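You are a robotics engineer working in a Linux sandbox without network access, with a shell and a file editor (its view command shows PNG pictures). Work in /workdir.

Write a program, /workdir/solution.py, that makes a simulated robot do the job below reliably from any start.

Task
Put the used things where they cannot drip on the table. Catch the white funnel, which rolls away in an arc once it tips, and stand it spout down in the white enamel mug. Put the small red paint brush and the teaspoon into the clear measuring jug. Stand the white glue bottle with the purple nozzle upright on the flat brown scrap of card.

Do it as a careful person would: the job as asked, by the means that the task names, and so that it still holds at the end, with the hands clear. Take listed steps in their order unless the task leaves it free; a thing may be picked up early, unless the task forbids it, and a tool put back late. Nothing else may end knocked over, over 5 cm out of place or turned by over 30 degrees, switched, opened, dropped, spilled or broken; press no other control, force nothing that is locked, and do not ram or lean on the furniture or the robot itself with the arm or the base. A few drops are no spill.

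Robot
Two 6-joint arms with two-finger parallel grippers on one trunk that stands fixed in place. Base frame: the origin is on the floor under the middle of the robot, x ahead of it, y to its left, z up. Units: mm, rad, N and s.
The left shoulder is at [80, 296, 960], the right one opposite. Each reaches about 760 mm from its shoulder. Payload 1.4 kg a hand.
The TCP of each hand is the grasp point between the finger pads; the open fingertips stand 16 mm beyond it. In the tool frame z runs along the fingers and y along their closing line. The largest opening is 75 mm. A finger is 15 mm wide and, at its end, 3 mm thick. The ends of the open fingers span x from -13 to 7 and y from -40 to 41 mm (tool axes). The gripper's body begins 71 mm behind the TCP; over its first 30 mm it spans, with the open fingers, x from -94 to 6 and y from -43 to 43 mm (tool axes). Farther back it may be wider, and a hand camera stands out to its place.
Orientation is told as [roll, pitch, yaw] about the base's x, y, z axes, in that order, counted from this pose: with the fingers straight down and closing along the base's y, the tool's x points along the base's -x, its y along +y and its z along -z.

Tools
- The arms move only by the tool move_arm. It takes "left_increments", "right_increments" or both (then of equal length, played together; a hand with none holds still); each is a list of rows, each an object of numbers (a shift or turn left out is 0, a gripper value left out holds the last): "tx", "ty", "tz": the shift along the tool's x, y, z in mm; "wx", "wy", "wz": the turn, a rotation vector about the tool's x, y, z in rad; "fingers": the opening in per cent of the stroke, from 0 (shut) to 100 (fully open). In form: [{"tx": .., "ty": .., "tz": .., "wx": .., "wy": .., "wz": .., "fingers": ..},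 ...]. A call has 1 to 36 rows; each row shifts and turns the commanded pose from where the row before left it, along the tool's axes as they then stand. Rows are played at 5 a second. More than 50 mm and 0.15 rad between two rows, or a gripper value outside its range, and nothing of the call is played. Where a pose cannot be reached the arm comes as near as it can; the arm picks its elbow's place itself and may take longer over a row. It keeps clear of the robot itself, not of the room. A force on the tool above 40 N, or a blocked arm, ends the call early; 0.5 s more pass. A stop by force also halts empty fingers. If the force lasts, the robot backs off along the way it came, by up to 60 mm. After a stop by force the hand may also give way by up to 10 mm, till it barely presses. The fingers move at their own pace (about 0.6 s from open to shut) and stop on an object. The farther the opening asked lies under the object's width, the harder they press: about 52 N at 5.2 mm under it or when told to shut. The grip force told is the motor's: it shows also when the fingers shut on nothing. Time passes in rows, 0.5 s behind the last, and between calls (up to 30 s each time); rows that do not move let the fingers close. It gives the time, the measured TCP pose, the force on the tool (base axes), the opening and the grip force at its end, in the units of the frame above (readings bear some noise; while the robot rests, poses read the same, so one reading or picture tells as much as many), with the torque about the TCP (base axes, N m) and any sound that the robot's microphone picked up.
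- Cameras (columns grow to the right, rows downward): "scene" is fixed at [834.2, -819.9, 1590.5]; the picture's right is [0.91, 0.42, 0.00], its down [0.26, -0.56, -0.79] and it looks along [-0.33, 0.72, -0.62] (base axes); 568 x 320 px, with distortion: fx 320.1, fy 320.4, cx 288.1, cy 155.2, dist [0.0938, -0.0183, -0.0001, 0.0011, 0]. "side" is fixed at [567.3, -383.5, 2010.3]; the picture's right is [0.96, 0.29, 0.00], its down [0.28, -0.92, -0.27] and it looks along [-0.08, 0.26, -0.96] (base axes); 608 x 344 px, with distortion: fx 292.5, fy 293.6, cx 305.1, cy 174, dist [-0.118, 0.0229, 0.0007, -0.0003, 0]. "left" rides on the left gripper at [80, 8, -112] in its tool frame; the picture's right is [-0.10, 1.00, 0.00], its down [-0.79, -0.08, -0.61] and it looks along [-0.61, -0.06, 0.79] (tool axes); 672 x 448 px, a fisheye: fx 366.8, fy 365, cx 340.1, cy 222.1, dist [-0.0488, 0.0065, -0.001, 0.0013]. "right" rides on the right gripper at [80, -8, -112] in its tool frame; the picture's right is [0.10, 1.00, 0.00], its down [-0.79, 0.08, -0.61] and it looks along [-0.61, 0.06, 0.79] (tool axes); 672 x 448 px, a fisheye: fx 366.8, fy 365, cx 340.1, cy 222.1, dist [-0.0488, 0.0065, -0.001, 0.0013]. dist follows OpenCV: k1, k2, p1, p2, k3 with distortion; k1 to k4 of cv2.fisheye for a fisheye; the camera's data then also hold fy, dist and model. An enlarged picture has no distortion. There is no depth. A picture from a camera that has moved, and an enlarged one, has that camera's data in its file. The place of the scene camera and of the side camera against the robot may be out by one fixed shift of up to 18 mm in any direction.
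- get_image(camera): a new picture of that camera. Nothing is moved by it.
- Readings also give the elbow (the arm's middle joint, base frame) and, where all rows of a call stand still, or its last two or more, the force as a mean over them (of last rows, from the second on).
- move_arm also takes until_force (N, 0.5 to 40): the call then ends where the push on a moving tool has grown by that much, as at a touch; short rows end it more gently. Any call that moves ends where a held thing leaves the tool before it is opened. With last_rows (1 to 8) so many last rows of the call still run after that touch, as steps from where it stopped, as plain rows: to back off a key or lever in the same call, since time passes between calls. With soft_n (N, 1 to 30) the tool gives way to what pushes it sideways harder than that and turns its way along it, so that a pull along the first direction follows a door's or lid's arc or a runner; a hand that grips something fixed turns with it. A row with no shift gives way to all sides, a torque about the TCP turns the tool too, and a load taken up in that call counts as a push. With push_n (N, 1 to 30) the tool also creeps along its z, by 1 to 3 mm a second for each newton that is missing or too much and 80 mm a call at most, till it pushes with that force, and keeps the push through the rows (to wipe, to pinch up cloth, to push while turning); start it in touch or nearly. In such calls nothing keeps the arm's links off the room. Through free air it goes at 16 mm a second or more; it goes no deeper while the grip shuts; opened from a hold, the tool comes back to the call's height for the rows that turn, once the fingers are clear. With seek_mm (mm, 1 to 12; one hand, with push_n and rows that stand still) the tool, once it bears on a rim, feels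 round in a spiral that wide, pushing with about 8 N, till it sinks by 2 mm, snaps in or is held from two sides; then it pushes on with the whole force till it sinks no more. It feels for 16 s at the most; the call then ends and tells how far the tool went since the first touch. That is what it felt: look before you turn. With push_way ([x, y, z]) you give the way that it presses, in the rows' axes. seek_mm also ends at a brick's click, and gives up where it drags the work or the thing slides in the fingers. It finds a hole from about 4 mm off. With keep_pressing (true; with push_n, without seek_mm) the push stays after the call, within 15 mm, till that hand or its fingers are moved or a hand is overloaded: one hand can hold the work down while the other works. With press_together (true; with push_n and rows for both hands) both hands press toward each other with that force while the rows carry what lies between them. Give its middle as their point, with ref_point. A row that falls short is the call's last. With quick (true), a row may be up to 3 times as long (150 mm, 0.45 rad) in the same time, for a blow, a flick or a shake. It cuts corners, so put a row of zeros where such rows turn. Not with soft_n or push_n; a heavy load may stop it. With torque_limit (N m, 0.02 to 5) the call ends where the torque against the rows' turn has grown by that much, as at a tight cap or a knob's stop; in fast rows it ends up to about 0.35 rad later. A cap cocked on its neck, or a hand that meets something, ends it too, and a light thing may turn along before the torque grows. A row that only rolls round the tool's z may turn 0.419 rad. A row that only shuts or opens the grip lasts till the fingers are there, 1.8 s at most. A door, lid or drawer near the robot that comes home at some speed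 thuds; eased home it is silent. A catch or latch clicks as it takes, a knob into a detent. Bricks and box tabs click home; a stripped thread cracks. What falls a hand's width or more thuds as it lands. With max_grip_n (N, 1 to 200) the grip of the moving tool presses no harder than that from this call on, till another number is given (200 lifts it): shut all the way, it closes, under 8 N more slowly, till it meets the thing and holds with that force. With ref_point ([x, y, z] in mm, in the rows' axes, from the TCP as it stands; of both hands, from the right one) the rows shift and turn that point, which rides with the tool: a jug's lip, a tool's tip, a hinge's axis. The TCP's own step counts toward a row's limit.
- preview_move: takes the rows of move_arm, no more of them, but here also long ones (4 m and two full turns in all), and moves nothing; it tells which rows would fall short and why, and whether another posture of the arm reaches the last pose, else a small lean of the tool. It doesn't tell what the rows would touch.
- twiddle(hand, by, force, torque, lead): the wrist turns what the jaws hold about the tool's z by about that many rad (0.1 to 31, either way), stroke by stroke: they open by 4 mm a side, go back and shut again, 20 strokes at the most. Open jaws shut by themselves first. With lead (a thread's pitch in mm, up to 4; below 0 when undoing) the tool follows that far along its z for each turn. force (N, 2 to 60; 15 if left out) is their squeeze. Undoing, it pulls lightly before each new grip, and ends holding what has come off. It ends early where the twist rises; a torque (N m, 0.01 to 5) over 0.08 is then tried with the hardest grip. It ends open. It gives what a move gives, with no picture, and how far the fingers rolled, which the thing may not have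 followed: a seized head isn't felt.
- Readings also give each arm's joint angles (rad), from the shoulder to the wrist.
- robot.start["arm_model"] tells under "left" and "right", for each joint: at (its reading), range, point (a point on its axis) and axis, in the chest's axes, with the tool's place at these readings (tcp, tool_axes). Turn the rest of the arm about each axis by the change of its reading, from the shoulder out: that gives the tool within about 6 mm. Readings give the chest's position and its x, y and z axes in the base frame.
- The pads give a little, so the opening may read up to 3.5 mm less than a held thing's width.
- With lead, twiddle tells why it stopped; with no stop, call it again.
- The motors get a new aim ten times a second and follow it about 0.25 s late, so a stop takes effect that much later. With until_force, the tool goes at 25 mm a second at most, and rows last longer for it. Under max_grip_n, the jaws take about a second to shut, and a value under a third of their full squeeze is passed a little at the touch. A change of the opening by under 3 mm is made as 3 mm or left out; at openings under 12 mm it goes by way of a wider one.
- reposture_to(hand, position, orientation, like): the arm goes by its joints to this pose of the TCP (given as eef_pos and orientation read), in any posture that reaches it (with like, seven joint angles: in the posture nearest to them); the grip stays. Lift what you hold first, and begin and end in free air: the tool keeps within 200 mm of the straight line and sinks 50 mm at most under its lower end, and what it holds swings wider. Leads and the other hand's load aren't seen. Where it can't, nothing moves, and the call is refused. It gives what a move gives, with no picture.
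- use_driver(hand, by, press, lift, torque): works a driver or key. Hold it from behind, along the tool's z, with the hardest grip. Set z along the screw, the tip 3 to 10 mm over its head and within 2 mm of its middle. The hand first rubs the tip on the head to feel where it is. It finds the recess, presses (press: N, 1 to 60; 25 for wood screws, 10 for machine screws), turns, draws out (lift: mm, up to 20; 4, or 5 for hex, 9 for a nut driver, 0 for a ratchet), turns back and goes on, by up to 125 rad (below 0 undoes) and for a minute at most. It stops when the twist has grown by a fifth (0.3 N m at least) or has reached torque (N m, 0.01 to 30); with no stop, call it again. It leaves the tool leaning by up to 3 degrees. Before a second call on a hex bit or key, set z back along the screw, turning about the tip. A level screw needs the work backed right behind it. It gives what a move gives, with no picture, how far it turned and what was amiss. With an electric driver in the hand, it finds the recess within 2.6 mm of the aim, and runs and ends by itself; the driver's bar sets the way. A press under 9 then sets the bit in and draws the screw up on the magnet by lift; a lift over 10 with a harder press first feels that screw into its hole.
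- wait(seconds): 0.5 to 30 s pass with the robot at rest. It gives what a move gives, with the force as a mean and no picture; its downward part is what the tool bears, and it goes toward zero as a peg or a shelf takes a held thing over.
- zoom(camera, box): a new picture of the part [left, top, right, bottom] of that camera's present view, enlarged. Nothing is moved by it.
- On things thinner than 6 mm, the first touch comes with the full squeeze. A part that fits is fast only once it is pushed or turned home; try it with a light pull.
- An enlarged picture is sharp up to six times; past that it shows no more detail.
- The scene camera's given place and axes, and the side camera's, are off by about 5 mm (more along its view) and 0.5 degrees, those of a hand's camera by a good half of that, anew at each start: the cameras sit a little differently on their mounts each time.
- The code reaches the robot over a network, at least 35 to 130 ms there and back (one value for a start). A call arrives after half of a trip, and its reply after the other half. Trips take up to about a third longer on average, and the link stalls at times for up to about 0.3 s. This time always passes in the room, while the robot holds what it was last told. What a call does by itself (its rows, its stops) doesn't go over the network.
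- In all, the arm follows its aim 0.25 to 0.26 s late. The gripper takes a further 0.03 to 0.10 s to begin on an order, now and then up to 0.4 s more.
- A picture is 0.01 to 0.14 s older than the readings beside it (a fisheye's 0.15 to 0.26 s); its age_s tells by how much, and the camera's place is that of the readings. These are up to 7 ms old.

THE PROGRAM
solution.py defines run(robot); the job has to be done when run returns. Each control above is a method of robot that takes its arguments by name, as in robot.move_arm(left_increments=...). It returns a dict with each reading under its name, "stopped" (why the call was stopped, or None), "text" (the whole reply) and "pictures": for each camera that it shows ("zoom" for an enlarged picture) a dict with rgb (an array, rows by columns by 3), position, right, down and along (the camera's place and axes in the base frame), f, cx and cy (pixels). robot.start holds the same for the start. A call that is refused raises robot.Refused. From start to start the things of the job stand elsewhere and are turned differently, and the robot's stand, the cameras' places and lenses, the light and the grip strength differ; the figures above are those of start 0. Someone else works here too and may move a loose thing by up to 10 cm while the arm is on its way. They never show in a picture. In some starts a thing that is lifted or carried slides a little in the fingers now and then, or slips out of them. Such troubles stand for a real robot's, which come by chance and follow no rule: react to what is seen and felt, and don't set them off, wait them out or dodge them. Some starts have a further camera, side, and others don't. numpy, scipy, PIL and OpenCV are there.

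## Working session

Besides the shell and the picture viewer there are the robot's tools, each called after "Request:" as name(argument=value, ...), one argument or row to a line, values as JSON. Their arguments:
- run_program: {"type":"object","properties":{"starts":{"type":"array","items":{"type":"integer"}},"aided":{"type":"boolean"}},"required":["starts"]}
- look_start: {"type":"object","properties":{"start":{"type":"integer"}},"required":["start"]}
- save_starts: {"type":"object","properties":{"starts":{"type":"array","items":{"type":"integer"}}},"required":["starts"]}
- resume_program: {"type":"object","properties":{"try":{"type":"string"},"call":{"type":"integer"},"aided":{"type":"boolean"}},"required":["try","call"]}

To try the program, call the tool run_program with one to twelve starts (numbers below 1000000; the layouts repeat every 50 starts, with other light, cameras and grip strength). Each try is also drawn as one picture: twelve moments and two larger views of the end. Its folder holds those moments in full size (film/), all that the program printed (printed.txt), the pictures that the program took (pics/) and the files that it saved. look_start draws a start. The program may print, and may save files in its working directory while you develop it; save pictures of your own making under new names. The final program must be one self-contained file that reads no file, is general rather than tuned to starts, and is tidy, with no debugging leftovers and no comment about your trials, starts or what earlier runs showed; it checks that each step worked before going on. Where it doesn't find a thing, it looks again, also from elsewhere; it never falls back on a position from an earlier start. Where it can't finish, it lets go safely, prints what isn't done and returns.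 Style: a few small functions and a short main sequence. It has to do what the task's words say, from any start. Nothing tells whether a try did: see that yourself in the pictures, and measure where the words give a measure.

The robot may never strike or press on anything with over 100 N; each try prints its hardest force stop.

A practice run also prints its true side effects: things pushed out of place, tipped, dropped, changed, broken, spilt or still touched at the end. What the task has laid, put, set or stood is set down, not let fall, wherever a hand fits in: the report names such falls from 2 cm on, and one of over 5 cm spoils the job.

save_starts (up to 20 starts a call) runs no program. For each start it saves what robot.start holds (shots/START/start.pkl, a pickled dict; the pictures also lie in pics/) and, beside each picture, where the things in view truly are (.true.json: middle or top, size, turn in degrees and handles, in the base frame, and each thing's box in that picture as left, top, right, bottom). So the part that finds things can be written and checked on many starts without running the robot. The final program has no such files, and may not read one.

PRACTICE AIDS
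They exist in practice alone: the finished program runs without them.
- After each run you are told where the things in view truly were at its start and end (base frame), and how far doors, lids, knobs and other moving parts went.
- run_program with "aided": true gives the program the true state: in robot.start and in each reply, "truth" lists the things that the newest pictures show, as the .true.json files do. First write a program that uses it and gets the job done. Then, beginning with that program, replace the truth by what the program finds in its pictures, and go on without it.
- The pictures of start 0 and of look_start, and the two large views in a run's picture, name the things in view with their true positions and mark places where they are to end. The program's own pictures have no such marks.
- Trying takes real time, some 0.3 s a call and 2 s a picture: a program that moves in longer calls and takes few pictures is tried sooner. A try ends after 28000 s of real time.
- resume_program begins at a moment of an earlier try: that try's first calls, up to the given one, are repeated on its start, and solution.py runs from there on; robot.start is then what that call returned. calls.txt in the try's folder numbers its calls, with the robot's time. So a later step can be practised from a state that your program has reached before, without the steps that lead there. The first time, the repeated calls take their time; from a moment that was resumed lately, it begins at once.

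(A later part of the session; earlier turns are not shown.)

View /workdir/dev/my.png

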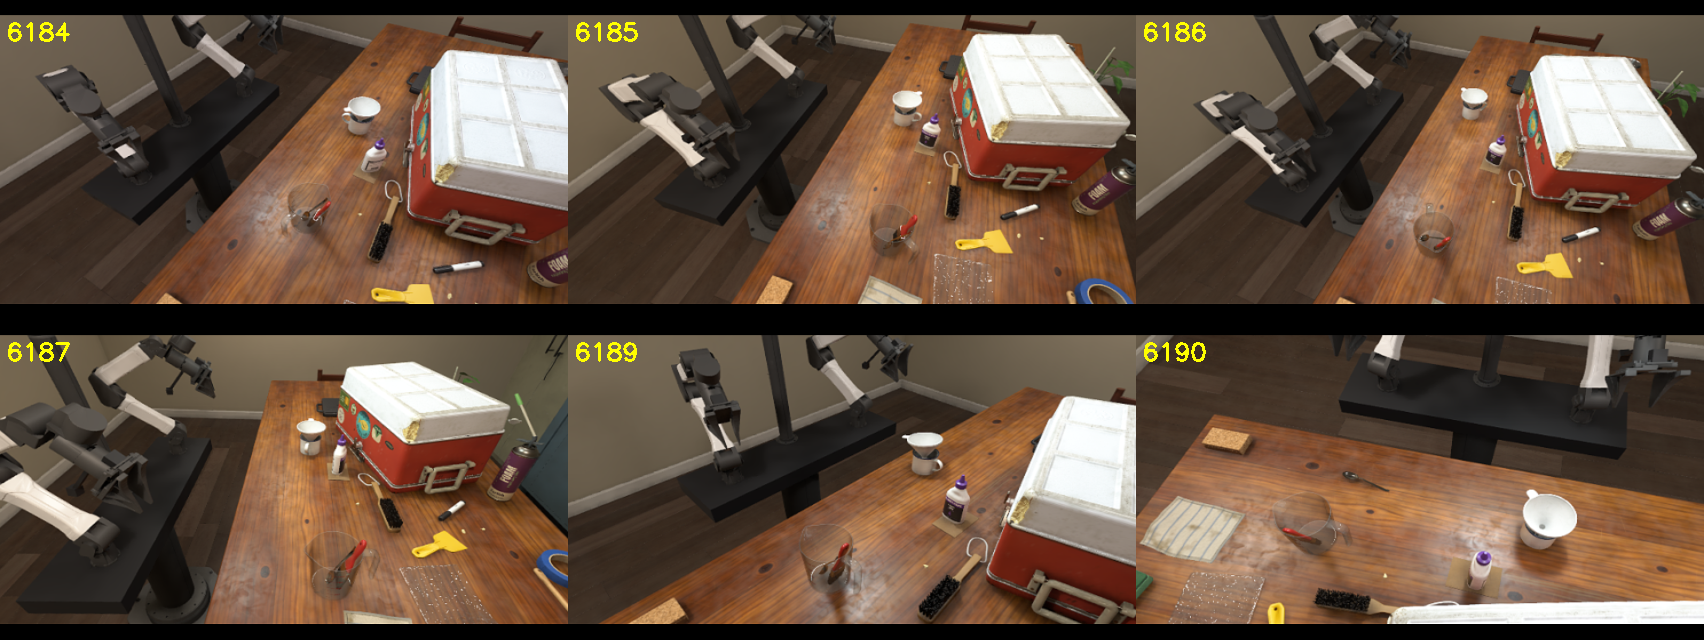

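```bash
cd /workdir; cat src/d_motion.py src/e_cell.py
```

```text
# ---------------------------------------------------------------- moving

ROBOT_BODY = np.vstack([lattice((0, 150), (-220, 220), (900, 900), 20), lattice((-30, 50), (-40, 40), (900, 1700), 25)])


def between(a, b, share):
    """Poses on the straight way from a to b."""
    return a @ from_six(np.multiply.outer(share, to_six(inv(a) @ b)))


class Arm:
    """One arm with its calibration, its commanded pose and what it holds."""

    def __init__(self, robot, hand, pair):
        self.robot, self.hand, self.pair, self.reply = robot, hand, pair, robot.start
        self.command = read_pose(robot.start, hand)
        self.offset, self.trim = np.zeros(6), shift()
        self.mount = self.given_mount = inv(self.command) @ picture_pose(robot.start["pictures"][hand])
        self.thing = self.hold = self.grip = None  # the held thing, the tool's pose in its frame, the kind of grip

    def read_joints(self):
        return inverse(self.hand, read_pose(self.reply, self.hand))

    def joints(self):
        return self.read_joints() + self.offset

    def aimed_joints(self):
        return inverse(self.hand, self.command) + self.offset

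    def pose(self):
        return self.trim @ forward(self.hand, self.joints())

    def width(self):
        return self.reply[self.hand + "_grip_width"]

    def balls(self, q=None, opening=None):
        return arm_balls(self.hand, self.joints() if q is None else q, self.width() if opening is None else opening)

    def heed(self, reply, command):
        """Take in the reply to a move that was to end with this commanded pose. A stop resets both arms' commands."""
        stopped = reply["stopped"] or next((key for key in reply if "out of reach" in key), None)
        for arm in self.pair.values():
            arm.reply, arm.command = reply, read_pose(reply, arm.hand) if reply["stopped"] else arm.command
        self.command = read_pose(reply, self.hand) if stopped else command
        if stopped:
            raise Trouble(f"the {self.hand} arm stopped: {stopped}")

    def send(self, rows, command):
        self.heed(self.robot.move_arm(**{self.hand + "_increments": rows}), command)

    def send_pose(self, pose):
        position, angles = pose[:3, 3].tolist(), Rotation.from_matrix((pose @ DOWN)[:3, :3]).as_euler("xyz").tolist()
        self.heed(self.robot.reposture_to(hand=self.hand, position=position, orientation=angles), pose)

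    def play(self, way, speed):
        """Follow way(share), which gives joint angles, with a soft start and end."""
        for count in range(3, 400):
            share = np.linspace(0, 1, count + 1)
            motors = way(share ** 2 * (3 - 2 * share)) - self.offset
            poses = forward(self.hand, np.clip(motors, JOINT_LOW, JOINT_HIGH))
            poses[0] = self.command
            steps = to_six(inv(poses[:-1]) @ poses[1:])
            if norm(steps[1:, :3]).max() < speed / 5 and norm(steps[1:, 3:]).max() < min(0.13, speed / 1400):
                break
        if self.thing == "bottle":  # under its weight the tool hangs so far below its aim that rows may end as blocked
            for pose in poses[2 - count % 2::2]:
                self.send_pose(pose)
            return
        rows = [dict(zip(("tx", "ty", "tz", "wx", "wy", "wz"), step.tolist())) for step in steps]
        for first in range(0, count, 36):
            self.send(rows[first:first + 36], poses[min(first + 36, count)])

    def swing(self, goal, speed=200):
        """Move by the joints, keeping up what the command leads by to bear a load."""
        start, self.trim = self.aimed_joints(), shift()
        goal = goal + (start - self.joints()) * (self.thing == "bottle")
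        self.play(lambda share: start + np.outer(share, goal - start), speed)

    def slide(self, aim, speed=60):
        """Move the commanded pose on a straight line, to that of these joint angles."""
        start, goal = forward(self.hand, np.array([self.aimed_joints(), aim]))
        self.play(lambda share: inverse(self.hand, between(start, goal, share)), speed)

    def solve(self, pose):
        return inverse(self.hand, inv(self.trim) @ pose)

    def nudge(self, goal, speed):
        """Slide by what is missing to a pose, so that the command keeps its lead against friction and load."""
        self.slide(self.aimed_joints() + self.solve(goal) - self.joints(), speed)

    def reach(self, goal, speed=60, within=6, nudges=1):
        """Go to a pose in short stages and take out the error that is left. If something blocks the way, go back."""
        start, stages = self.aimed_joints(), int(gap(self.pose(), goal) / 55) + 1
        for pose in between(self.pose(), goal, np.minimum(np.arange(1, stages + nudges + 1) / stages, 1)):
            self.nudge(pose, speed)
            if gap(self.pose(), goal) < within:
                return
            if norm((self.command - read_pose(self.reply, self.hand))[:3, 3]) > 32 + 45 * (self.thing == "bottle"):
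                self.slide(start)
                raise Trouble(f"something is in the way of the {self.hand} arm")

    def fingers(self, opening):
        self.send([{"fingers": float(np.clip(opening / 0.75, 0, 100))}], self.command)

    def pressing(self):
        return self.reply[self.hand + "_grasp_force"] > 20

    def holding(self):
        """Whether the fingers still have their thing; the bottle's nozzle alone gives no hold."""
        return self.thing is not None and self.width() > (20 if self.thing == "bottle" else 0.7)


class Space:
    """Free space for one arm among a cloud of obstacle points, over a table whose front edge is at some x."""

    def __init__(self, arm, cloud, edge):
        self.arm, self.edge, self.tree = arm, edge, cKDTree(np.vstack([cloud, ROBOT_BODY]), 32)
        self.load = apply(inv(arm.hold), SPARSE[arm.thing]) if arm.thing else np.zeros((0, 3))

    def gaps(self, centres, radii, limit=45):
        return np.minimum(self.tree.query(centres, distance_upper_bound=limit + np.max(radii))[0] - radii, limit)

    def hand_room(self, q, opening=None, touching=0, limit=45):
        """Least gap of the arm from obstacles and table; so many of its first balls may just touch the table."""
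        centres, radii = self.arm.balls(q, opening)
        centres, radii = centres[..., :-2, :], radii[:-2]
        gaps = [self.gaps(centres[..., part, :], radii[part], limit).min(-1) for part in (radii < 12, radii >= 12)]
        heights = centres[..., 2] - TABLE - radii
        heights[..., :touching] = 4 * (heights[..., :touching] + 6)
        return np.min(gaps + [heights.min(-1)], 0)

    def room(self, q):
        """Least gap of the arm and of what it holds. A load that is high up or beyond the table's edge counts as tight."""
        x, _, z = np.moveaxis(load := apply(forward(self.arm.hand, q), self.load), -1, 0)
        gaps = np.min([self.gaps(load, 2), z - TABLE, np.maximum(np.minimum(x - self.edge, 1290 - z), 18)], 0)
        return np.min([self.hand_room(q), gaps.min(-1, initial=99), outreach(q) - 45], 0)

    def route(self, goal):
        """Joint waypoints from where the arm is to goal; only near these two may the way be tight."""
        start = self.arm.joints()
        ends = np.array([start, goal])
        tight = self.room(ends) - 4

        def clear(a, b):
            q = np.linspace(a, b, int(abs(b - a).max() / 0.035) + 3)
            least = np.minimum(need, (tight + need * norm(q[:, None] - ends)).min(1))
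            return (self.room(q[2::4]) >= least[2::4]).all() and (self.room(q) >= least).all()

        for need, spread in ((35, 0.25), (25, 0.45), (12, 0.6)):
            if clear(start, goal):
                return [goal]
            vias = start + RNG.uniform(-0.1, 1.1, (300, 1)) * (goal - start) + RNG.normal(size=(300, 6)) * spread
            vias = vias[(joint_room(vias - self.arm.offset, 0.55) > 0.05) & (self.room(vias) > need + 5)]
            firsts, lasts = [], []
            for via in vias[np.argsort(norm(vias - start) + norm(vias - goal))[:60]]:
                out, home = clear(start, via), clear(goal, via)
                if out and home:
                    return [via, goal]
                firsts, lasts = firsts + [via] * int(out), lasts + [via] * int(home)
            for a, b in product(firsts[:8], lasts[:8]):
                if clear(a, b):
                    return [a, b, goal]
        raise Trouble(f"no clear way for the {self.arm.hand} arm")


# ---------------------------------------------------------------- the work cell

PARKED = np.array([-0.25, -0.75, 1.85, 1.2, 0, 0])  # joint angles of the right arm; the left mirrors them
SURVEY = np.array([[0.67, 0.15, 1.27, 1.41, -0.45, -1.88], [-0.24, 0.49, 0.72, 1.4, 0.34, -1.83],
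                   [0.37, 0.1, 1.1, 1.44, -0.12, 0.38], [-0.19, 0.21, 1.33, 0.93, 0.41, 1.87],
                   [-0.56, 0.52, 0.93, 1.09, 0.67, 1.85]])
UNSEEN = np.vstack([lattice((330, 660), (-700, 700), (1055, 1055), 20), lattice((660, 660), (-700, 700), (1055, 1260), 20)])
WORK_AREA = lattice((340, 800), (-620, 560), (TABLE, TABLE + 140), 35)
NEARBY = 135  # how far around its last place a thing is looked for at first
HOME = {"funnel": "mug", "brush": "jug", "spoon": "jug", "bottle": "card"}


def mirrored(hand, q):
    return q * np.where([True, False, False, False, True, True], -SIDE[hand], 1)


def charted(views):
    return [view for view in views if view.charted]


class Cell:
    """The arms, the cameras and what is known about the things on the table."""

    def __init__(self, robot):
        self.robot, self.arms = robot, {}
        self.arms.update({hand: Arm(robot, hand, self.arms) for hand in SIDE})
        self.fixed = {name: picture_pose(robot.start["pictures"][name])
                      for name in ("side", "scene") if name in robot.start["pictures"]}
        self.chart, self.built, self.fixtures, self.edge = None, None, UNSEEN, AREA[0]
        self.things, self.first_seen, self.done, self.laid = {}, {}, set(), {name: [] for name in HOME}

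    def other(self, arm):
        return self.arms["left" if arm.hand == "right" else "right"]

    def holder(self, name):
        return next((arm for arm in self.arms.values() if arm.thing == name), None)

    def where(self, name):
        arm = self.holder(name)
        return arm.pose() @ inv(arm.hold) if arm else self.things[name]

    def space(self, arm, carried=None):
        """The free space for an arm: as things are, or as they will be once it carries a thing alone."""
        other = self.other(arm)
        centres, radii = other.balls(mirrored(other.hand, PARKED) if carried else None)
        skin = (centres[:, None] + radii[:, None, None] * BALL).reshape(-1, 3)
        things = np.vstack([self.fixtures] + [apply(self.where(name), SHAPES[name])
                                              for name in self.things if name not in (carried, arm.thing, "card")])
        floors = [norm(things - self.things[name][:3, 3]) < 50 for name in ("mug", "jug") if name in self.things]
        things = things[~(np.any(floors, 0) & (things[:, 2] < TABLE + 8) & (carried is not None))]
        return Space(arm, np.vstack([things, skin]), self.edge)

    def travel(self, arm, goal):
        for q in self.space(arm).route(goal):
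            arm.swing(q)

    def park(self, arm):
        if abs(arm.joints() - mirrored(arm.hand, PARKED)).max() > 0.2:
            self.travel(arm, mirrored(arm.hand, PARKED))

    def masked(self, view):
        for arm in self.arms.values():
            centres, radii = arm.balls()
            if view.camera == arm.hand:
                own = hand_balls(arm.width())
                own = own[own[:, 2] > -100]
                view.hide(apply(view.pose @ inv(arm.mount), own[:, :3]), own[:, 3] + 2.5)
            else:
                view.hide(centres, radii + 7)
        return view

    def hand_view(self, arm):
        """A new view from a hand. If it fits the chart, it trims the arm's pose."""
        arm.reply = self.robot.wait(seconds=0.5)
        plain = forward(arm.hand, arm.joints()) @ arm.mount
        view = View(self.robot.get_image(camera=arm.hand)["pictures"][arm.hand], arm.hand, plain)
        view.joints = arm.read_joints()
        self.masked(view)
        view.charted = self.chart is not None and register([view], self.chart, (5, 0.015), 600)
        if view.charted:
            arm.trim = view.pose @ inv(plain)
        view.pose = arm.trim @ plain
        return view

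    def fixed_views(self, points):
        """Enlarged pictures from the fixed cameras that together show the points."""
        views = []
        for name, pose in self.fixed.items():
            picture = self.robot.start["pictures"][name]
            full, local = np.array(picture["rgb"].shape[1::-1]), apply(inv(pose), points)
            pixels = cv2.projectPoints(local, np.zeros(3), np.zeros(3), lens_matrix(picture),
                                       np.array(picture.get("dist", np.zeros(5)), float))[0][:, 0]
            pixels = pixels[((pixels > 0) & (pixels < full)).all(1) & (norm(local[:, :2]) < 1.4 * local[:, 2])]
            if not len(pixels):
                continue
            size = full / np.clip(np.median(norm(local)) / picture["f"] / 1.15, 1.5, 5)
            low, span = pixels.min(0), np.ptp(pixels, axis=0) + 1
            counts = np.ceil(span / size / 0.97)
            for tile in np.unique((pixels - low) // (span / counts), axis=0):
                corner = np.clip(low + (tile + 0.5) * span / counts - size / 2, 0, full - size)
                zoom = self.robot.zoom(camera=name, box=np.r_[corner, corner + size].tolist())["pictures"]["zoom"]
                views.append(self.masked(View(zoom, name, pose)))
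        return views

    def look(self, points=WORK_AREA):
        return [self.hand_view(arm) for arm in self.arms.values()] + self.fixed_views(points)

    def raise_arms(self):
        for arm in self.arms.values():
            pose = arm.pose()
            arm.slide(arm.solve(shift(z=max(1015 - pose[2, 3], 0)) @ pose), 150)
            arm.swing(np.r_[arm.joints()[0], PARKED[1:]])
            arm.swing(mirrored(arm.hand, PARKED))

    def tour(self):
        """Hand views from all over the table."""
        views = []
        for arm in self.arms.values():
            for q in SURVEY:
                self.travel(arm, mirrored(arm.hand, q))
                views.append(self.hand_view(arm))
            self.park(arm)
        return views

    def calibrate(self, fixed, views):
        """Bring all cameras and both arms into agreement on the wood grain, as one fixed camera sees it."""
        main, *others = self.fixed
        for doubt, tries in (((10, 0.05), 4000), ((3, 0.008), 200), (None, 0)):
            self.chart = grain_map([view for view in fixed if view.camera == main])[0]
            if not tries:
                break
            sightings = [view for view in views if register([view], self.chart, doubt, tries)]
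            if any(sum(view.camera == hand for view in sightings) < 2 for hand in SIDE):
                raise Trouble("the hand cameras could not be calibrated")
            self.fixed[main] = calibrate(self.arms, sightings, self.fixed[main], (doubt[0], 0.008 if tries > 200 else 0.002))
            for view in fixed + views:
                arm = self.arms.get(view.camera)
                view.pose = forward(arm.hand, view.joints + arm.offset) @ arm.mount if arm else self.fixed[view.camera]
        for view in views:
            view.charted = register([view], self.chart, (3, 0.008), 200)
        for name in others:
            tiles = [view for view in fixed if view.camera == name]
            if tiles and register(tiles, self.chart, (8, 0.01), 600):
                self.fixed[name] = tiles[0].pose

    def survey(self):
        """Views of the table from all sides. The first ones calibrate and show what is built up on it."""
        fixed, views = self.fixed_views(WORK_AREA), self.tour()
        if self.built is None:
            self.calibrate(fixed, views)
            self.built, self.edge = built_up(fixed + views), front_edge(fixed + views)
            rows, columns = np.nonzero((self.built > cv2.erode(self.built.astype(np.uint8), disc(15)))[::6, ::6])
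            self.fixtures = np.vstack([cells_to_points(6 * rows, 6 * columns, TABLE + z) for z in range(0, 370, 10)])
            block = self.seek("block", charted(fixed + views))
            self.things.update({"block": block.pose} if block.match > SURE else {})
        return fixed + views

    def loose(self):
        """The things that are still to be moved or to take something up."""
        return [name for name in PARTS if any(name in job for job in HOME.items() if job[0] not in self.done)]

    def free_cells(self, name, centre, radius):
        """Where on the table, within a circle, the middle of a thing could be."""
        taken = self.built.astype(np.uint8)
        for other in set(self.things) - {name, "card"}:
            points = apply(self.where(other), SHAPES[other])
            cells = (points[points[:, 2] < TABLE + 40, 1::-1] - [AREA[2], AREA[0]]) / CELL
            if len(cells):
                cv2.fillConvexPoly(taken, cv2.convexHull(cells.astype(np.int32)), 1)
        taken[:20] = taken[-40:] = taken[:, :40] = taken[:, -20:] = 1
        near = norm((cells_to_points(*np.indices(taken.shape), 0) - centre)[..., :2]) < radius
        return near & (cv2.dilate(taken, disc(17)) == 0)

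    def seek(self, name, views, centre=0, radius=FAR):
        """The best fit of a thing on the table. What looked the same when it was first seen elsewhere doesn't count."""
        place, before = self.first_seen.get(name, (0, []))
        fits = [found for found in search(name, views, self.free_cells(name, centre, radius))
                if norm(middle(name, found.pose) - place) < 40 or found.match > match(name, found.pose, before) + 0.07]
        return best(fits + [Fit(0.0, shift())])

    def locate(self, name, views, radius=NEARBY):
        """Whether a thing is seen on the table: where it was, else around there. What stands in it moves along."""
        old, views = self.things.get(name), charted(views)
        if old is None:
            found = self.seek(name, views)
        else:
            found = fit_resting(name, old, views)
            if found.match < SURE:
                other = self.seek(name, views, middle(name, old), radius)
                found = other if other.match > max(found.match, SEEN) + 0.07 else found
            if upright(found.pose) and name != "bottle" and gap(found.pose, old) > 8:
                found = settle(name, found.pose, views)
        if found.match > SEEN:
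            self.things[name] = found.pose
            self.first_seen.setdefault(name, (middle(name, found.pose), views))
            for content in self.done:
                if HOME[content] == name:
                    self.things[content] = found.pose @ inv(old) @ self.things[content]
        return found.match > SEEN
```

```bash
cd /workdir; ls runs/070_start6185; cat runs/070_start6185/printed.txt; cat runs/070_start6185/calls.txt | cut -c1-200 | head -150
```

```text
calls.txt
film
film.png
pics
printed.txt
solution.py
deliver brush - the brush has moved
1 2.0 s move_arm
2 4.6 s move_arm
3 6.4 s move_arm
4 8.4 s move_arm
5 11.0 s move_arm
6 12.2 s move_arm
7 12.3 s zoom
8 12.4 s zoom
9 12.5 s zoom
10 12.7 s zoom
11 12.8 s zoom
12 12.8 s zoom
13 12.9 s zoom
14 13.1 s zoom
15 13.1 s zoom
16 13.2 s zoom
17 13.4 s zoom
18 13.5 s zoom
19 20.7 s move_arm
20 21.8 s wait
21 21.9 s get_image
22 24.9 s move_arm
23 26.0 s wait
24 26.1 s get_image
25 30.8 s move_arm
26 31.9 s wait
27 32.0 s get_image
28 37.2 s move_arm
29 38.5 s wait
30 38.6 s get_image
31 40.7 s move_arm
32 41.9 s wait
33 42.0 s get_image
34 47.8 s move_arm
35 55.0 s move_arm
36 56.1 s wait
37 56.2 s get_image
38 59.3 s move_arm
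39 60.4 s wait
40 60.4 s get_image
41 65.1 s move_arm
42 66.2 s wait
43 66.3 s get_image
44 71.6 s move_arm
45 72.6 s wait
46 72.7 s get_image
47 74.8 s move_arm
48 75.9 s wait
49 75.9 s get_image
50 81.8 s move_arm
51 112.8 s move_arm
52 118.0 s move_arm
53 119.1 s wait
54 119.2 s get_image
55 120.5 s wait
56 120.6 s get_image
57 120.8 s zoom
58 120.9 s zoom
59 122.8 s move_arm
60 124.0 s move_arm
61 125.1 s wait
62 125.2 s get_image
63 126.5 s wait
64 126.6 s get_image
65 126.7 s zoom
66 126.8 s zoom
67 128.1 s move_arm
68 129.3 s move_arm
69 130.5 s move_arm
70 131.7 s move_arm
71 133.7 s move_arm
72 134.9 s move_arm
73 136.0 s wait
74 136.1 s get_image
75 137.3 s wait
76 137.4 s get_image
77 137.7 s zoom
78 137.7 s zoom
79 144.5 s move_arm
80 145.7 s move_arm
81 146.7 s wait
82 146.8 s get_image
83 148.0 s wait
84 148.1 s get_image
85 148.3 s zoom
86 148.5 s zoom
87 152.8 s move_arm
88 156.0 s move_arm
89 157.1 s wait
90 157.2 s get_image
91 158.4 s wait
92 158.5 s get_image
93 158.8 s zoom
94 158.9 s zoom
95 160.8 s move_arm
96 161.9 s wait
97 162.0 s get_image
98 163.2 s wait
99 163.3 s get_image
100 163.5 s zoom
101 163.6 s zoom
102 165.0 s move_arm
103 166.2 s move_arm
104 167.4 s move_arm
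105 168.6 s move_arm
106 170.1 s move_arm
107 171.3 s move_arm
108 173.3 s move_arm
109 178.8 s move_arm
110 179.9 s wait
111 180.0 s get_image
112 181.2 s wait
113 181.3 s get_image
114 181.6 s zoom
115 181.6 s zoom
116 189.8 s move_arm
117 191.1 s move_arm
118 192.1 s wait
119 192.2 s get_image
120 193.5 s wait
121 193.6 s get_image
122 193.8 s zoom
123 193.9 s zoom
124 194.0 s zoom
125 195.4 s move_arm
126 197.1 s move_arm
127 198.4 s move_arm
128 199.5 s wait
129 199.6 s get_image
130 200.8 s wait
131 200.9 s get_image
132 201.2 s zoom
133 201.3 s zoom
134 201.4 s zoom
135 206.8 s move_arm
136 208.2 s move_arm
137 209.4 s move_arm
138 210.5 s move_arm
139 211.7 s move_arm
140 213.7 s move_arm
141 217.6 s move_arm
142 218.7 s wait
143 218.7 s get_image
144 220.0 s wait
145 220.1 s get_image
146 220.3 s zoom
147 220.4 s zoom
148 221.8 s wait
149 221.9 s get_image
150 223.1 s wait
```

```bash
cd /workdir; cat dev/film.py dev/pick.py; ls runs/070_start6185/film | head -30; ls runs/070_start6185/pics | wc -l; ls runs/070_start6185/pics | head; awk '{print $1,$2,$4}' runs/070_start6185/calls.txt | sed -n 150,420p | tr '\n' ';'
```

```text
import sys,glob,os,re,cv2,numpy as np
d,a,b=sys.argv[1],float(sys.argv[2]),float(sys.argv[3]); kinds=sys.argv[4].split(',') if len(sys.argv)>4 else None
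W=int(sys.argv[5]) if len(sys.argv)>5 else 420
calls=[l.split() for l in open(d+'/calls.txt')]; calls=[c for c in calls if c[3] in('get_image','zoom')]
ps=sorted(glob.glob(d+'/pics/*.png'),key=lambda p:int(os.path.basename(p).split('_')[0]))
ps=[p for p in ps if not os.path.basename(p).startswith('000')]
print(len(calls),len(ps))
T=[]
for c,p in zip(calls,ps):
    if a<=float(c[1])<=b and (not kinds or any(k in p.split('/')[-1] for k in kinds)):
        im=cv2.imread(p); im=cv2.resize(im,(W,W*2//3),interpolation=cv2.INTER_AREA)
        cv2.putText(im,'%s c%s %ss'%(os.path.basename(p),c[0],c[1]),(3,14),0,0.45,(0,255,255),1); T.append(im)
n=1700//W
while len(T)%n: T.append(T[0]*0)
cv2.imwrite('/workdir/dev/my.png',np.vstack([np.hstack(T[i:i+n]) for i in range(0,len(T),n)]))
import sys,glob,os,json,cv2,numpy as np
def pics(run):
    d='/workdir/runs/'+run
    calls=[l.split() for l in open(d+'/calls.txt')]; calls=[c for c in calls if c[3] in('get_image','zoom')]
    ps=sorted(glob.glob(d+'/pics/*.png'),key=lambda p:int(os.path.basename(p).split('_')[0]))
    return dict(zip([int(c[0]) for c in calls],[p for p in ps if not os.path.basename(p).startswith('000')]))
if __name__=='__main__':
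    T=[]
    for spec in sys.argv[1:]:
        run,ns=spec.split(':'); P=pics(run)
        for n in ns.split(','):
            k=int(n.rstrip('abcdefghijklmnopqrstuvwxyz')); im=cv2.imread(P[k])
            if 'zoom' not in P[k]: im=im[60:300,200:480]
            im=cv2.resize(im,(400,343),interpolation=cv2.INTER_CUBIC); cv2.putText(im,run[-4:]+' '+n,(4,18),0,0.6,(0,255,255),2); T.append(im)
    while len(T)%4: T.append(T[0]*0)
    cv2.imwrite('/workdir/dev/my.png',np.vstack([np.hstack(T[i:i+4]) for i in range(0,len(T),4)]))
00_0s.png
01_26s.png
02_48s.png
03_72s.png
04_126s.png
05_153s.png
06_191s.png
07_229s.png
08_288s.png
09_356s.png
10_426s.png
11_500s.png
440
000_left.json
000_left.png
000_right.json
000_right.png
000_scene.json
000_scene.png
000_side.json
000_side.png
009_zoom.json
009_zoom.png
150 223.1 wait;151 223.2 get_image;152 223.4 zoom;153 223.5 zoom;154 223.6 zoom;155 223.7 zoom;156 223.9 zoom;157 224.0 zoom;158 224.1 zoom;159 224.2 zoom;160 224.3 zoom;161 224.4 zoom;162 224.5 zoom;163 224.6 zoom;164 228.9 move_arm;165 233.7 move_arm;166 234.8 wait;167 234.9 get_image;168 236.1 wait;169 236.2 get_image;170 236.4 zoom;171 236.5 zoom;172 241.1 move_arm;173 242.3 move_arm;174 244.3 move_arm;175 249.0 move_arm;176 250.1 wait;177 250.2 get_image;178 251.4 wait;179 251.5 get_image;180 251.8 zoom;181 251.9 zoom;182 252.0 zoom;183 252.1 zoom;184 252.2 zoom;185 252.3 zoom;186 252.4 zoom;187 252.5 zoom;188 252.7 zoom;189 252.8 zoom;190 252.8 zoom;191 252.9 zoom;192 257.2 move_arm;193 262.2 move_arm;194 263.3 wait;195 263.4 get_image;196 264.7 wait;197 264.8 get_image;198 265.0 zoom;199 265.1 zoom;200 267.0 move_arm;201 268.1 wait;202 268.2 get_image;203 269.4 wait;204 269.5 get_image;205 269.8 zoom;206 269.9 zoom;207 271.2 move_arm;208 272.4 move_arm;209 273.6 move_arm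;210 275.1 move_arm;211 277.1 move_arm;212 278.3 move_arm;213 279.4 wait;214 279.4 get_image;215 280.7 wait;216 280.8 get_image;217 281.0 zoom;218 281.1 zoom;219 287.6 move_arm;220 291.2 move_arm;221 292.4 move_arm;222 293.5 wait;223 293.6 get_image;224 294.9 wait;225 295.0 get_image;226 295.2 zoom;227 295.2 zoom;228 295.4 zoom;229 299.6 move_arm;230 300.8 move_arm;231 301.9 wait;232 302.2 get_image;233 303.4 wait;234 303.5 get_image;235 303.7 zoom;236 303.8 zoom;237 303.9 zoom;238 305.4 move_arm;239 306.6 move_arm;240 308.4 move_arm;241 310.2 move_arm;242 312.4 move_arm;243 314.0 move_arm;244 315.2 move_arm;245 316.2 move_arm;246 317.6 move_arm;247 319.6 move_arm;248 323.9 move_arm;249 324.9 wait;250 325.0 get_image;251 326.3 wait;252 326.4 get_image;253 326.6 zoom;254 326.7 zoom;255 328.6 wait;256 328.7 get_image;257 330.0 wait;258 330.1 get_image;259 330.3 zoom;260 330.4 zoom;261 330.5 zoom;262 330.6 zoom;263 330.7 zoom;264 330.8 zoom;265 330.9 zoom;266 331.0 zoom;267 331.1 zoom;268 331.2 zoom;269 331.3 zoom;270 331.4 zoom;271 337.1 move_arm;272 341.5 move_arm;273 342.6 wait;274 342.7 get_image;275 343.9 wait;276 344.0 get_image;277 344.3 zoom;278 344.4 zoom;279 346.2 move_arm;280 347.3 wait;281 347.4 get_image;282 348.6 wait;283 348.7 get_image;284 348.9 zoom;285 349.1 zoom;286 350.3 move_arm;287 351.5 move_arm;288 352.7 move_arm;289 353.8 move_arm;290 355.8 move_arm;291 357.0 move_arm;292 358.1 wait;293 358.1 get_image;294 359.4 wait;295 359.5 get_image;296 359.7 zoom;297 359.8 zoom;298 365.9 move_arm;299 369.1 move_arm;300 370.3 move_arm;301 371.4 wait;302 371.5 get_image;303 372.7 wait;304 372.8 get_image;305 373.0 zoom;306 373.1 zoom;307 373.2 zoom;308 379.4 move_arm;309 380.6 move_arm;310 381.7 wait;311 381.8 get_image;312 383.0 wait;313 383.2 get_image;314 383.4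 zoom;315 383.5 zoom;316 383.6 zoom;317 385.4 move_arm;318 387.1 move_arm;319 389.4 move_arm;320 391.2 move_arm;321 392.6 move_arm;322 393.8 move_arm;323 394.8 move_arm;324 396.2 move_arm;325 398.2 move_arm;326 402.3 move_arm;327 403.4 wait;328 403.5 get_image;329 404.8 wait;330 404.8 get_image;331 405.1 zoom;332 405.2 zoom;333 406.7 wait;334 406.8 get_image;335 408.0 wait;336 408.1 get_image;337 408.3 zoom;338 408.4 zoom;339 408.5 zoom;340 408.6 zoom;341 408.7 zoom;342 408.8 zoom;343 408.9 zoom;344 409.0 zoom;345 409.1 zoom;346 409.2 zoom;347 409.3 zoom;348 409.4 zoom;349 416.7 wait;350 416.8 get_image;351 418.0 wait;352 418.1 get_image;353 418.4 zoom;354 418.5 zoom;355 418.6 zoom;356 418.7 zoom;357 418.8 zoom;358 418.9 zoom;359 419.0 zoom;360 419.1 zoom;361 419.2 zoom;362 419.3 zoom;363 419.4 zoom;364 419.5 zoom;365 426.1 move_arm;366 429.1 move_arm;367 430.5 move_arm;368 431.6 wait;369 431.7 get_image;370 432.9 wait;371 433.0 get_image;372 433.3 zoom;373 433.4 zoom;374 435.2 move_arm;375 436.4 move_arm;376 437.5 wait;377 437.6 get_image;378 438.8 wait;379 438.9 get_image;380 439.1 zoom;381 439.2 zoom;382 440.5 move_arm;383 441.7 move_arm;384 443.1 move_arm;385 445.0 move_arm;386 445.8 reposture_to;387 446.7 reposture_to;388 447.5 reposture_to;389 448.4 reposture_to;390 449.2 reposture_to;391 450.0 reposture_to;392 451.1 wait;393 451.2 get_image;394 452.3 wait;395 452.4 get_image;396 452.7 zoom;397 452.8 zoom;398 455.8 reposture_to;399 456.6 reposture_to;400 457.4 reposture_to;401 458.3 reposture_to;402 459.2 reposture_to;403 460.1 reposture_to;404 461.0 reposture_to;405 461.8 reposture_to;406 462.6 reposture_to;407 463.5 reposture_to;408 464.3 reposture_to;409 465.2 reposture_to;410 466.1 reposture_to;411 466.9 reposture_to;412 467.8 reposture_to;413 468.6 reposture_to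;414 469.4 reposture_to;415 470.5 wait;416 470.6 get_image;417 471.8 wait;418 471.9 get_image;419 472.1 zoom;420 472.2 zoom;
```

View /workdir/runs/070_start6185/film.png

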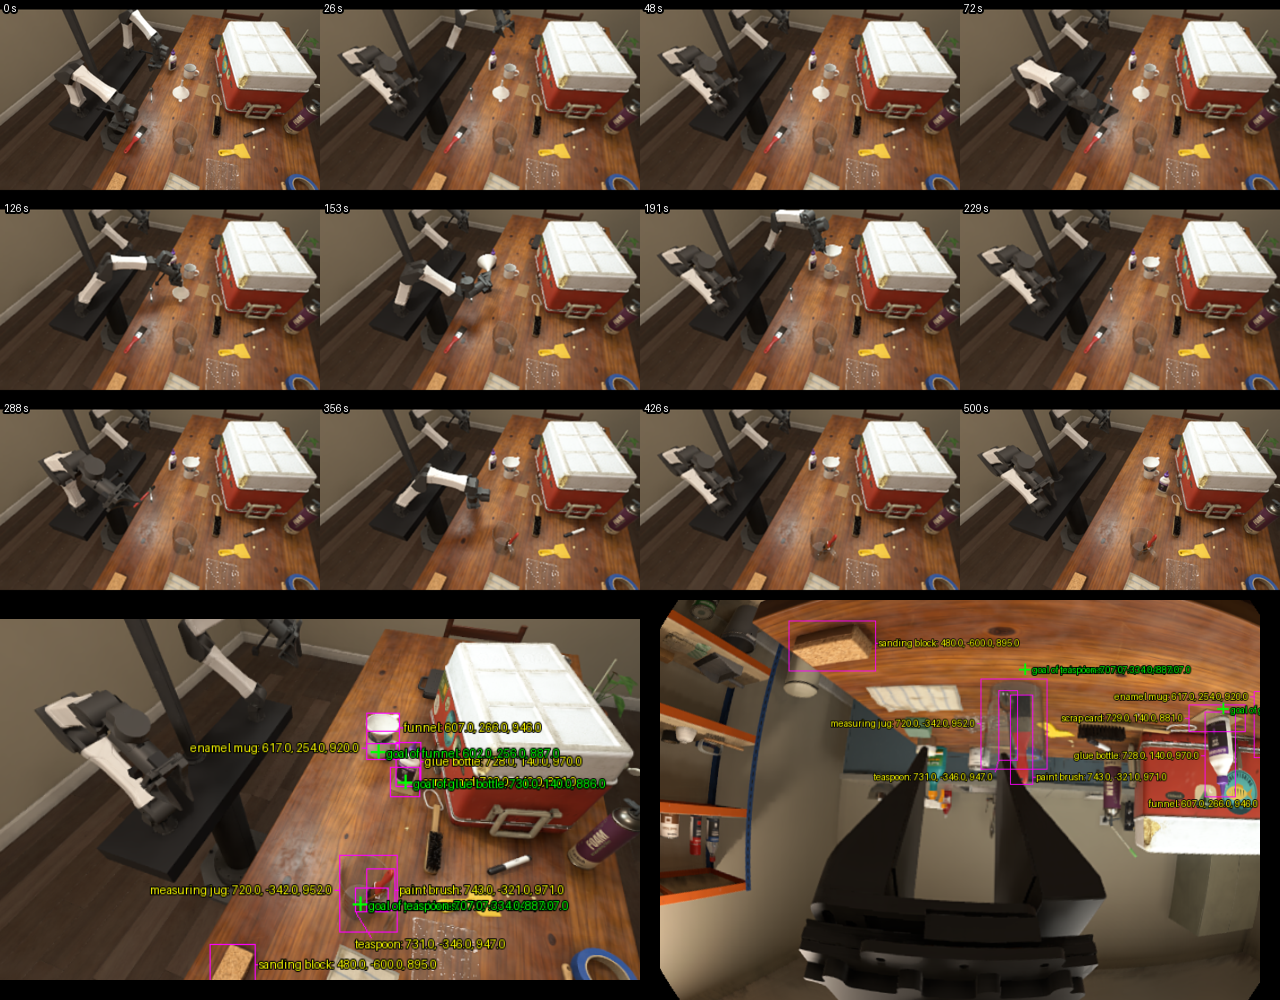

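```bash
cd /workdir/dev; export OMP_NUM_THREADS=1; python pick.py 070_start6185:235,236,237,253,254,314,315,316,331,332,313,311
```

```text
(no output)
```

View /workdir/dev/my.png

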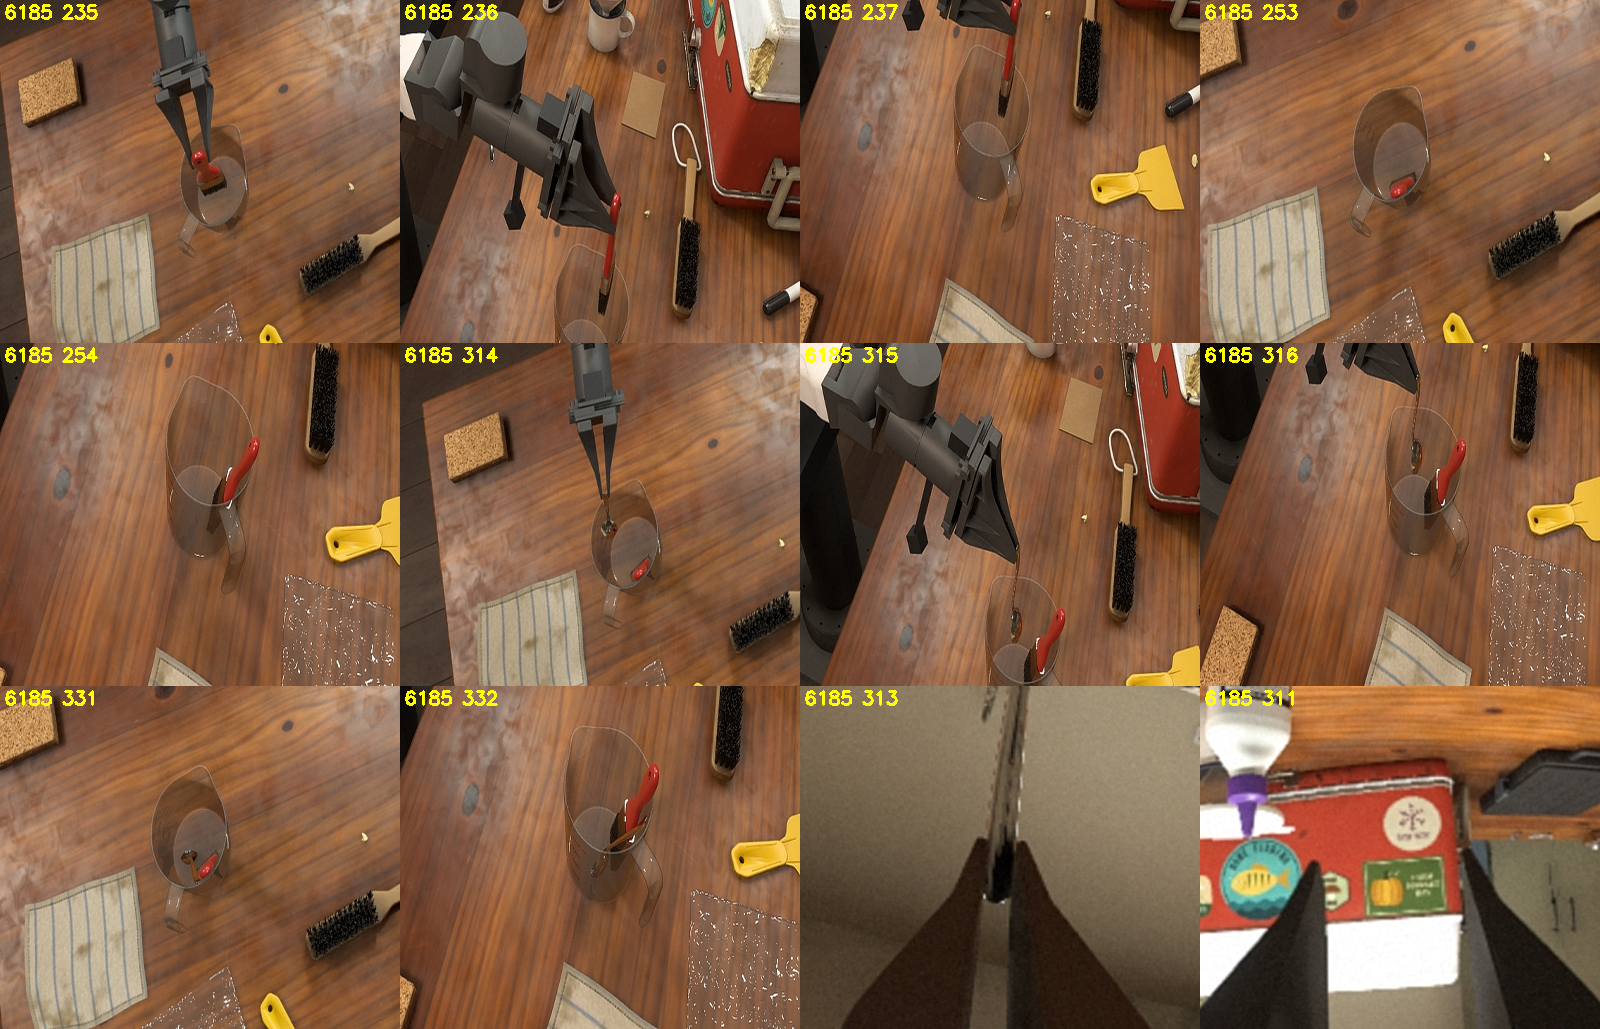

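```bash
cd /workdir/dev; export OMP_NUM_THREADS=1; python pick.py 070_start6185:261,262,267,268,277,278,296,297,305,306,307,304
```

```text
(no output)
```

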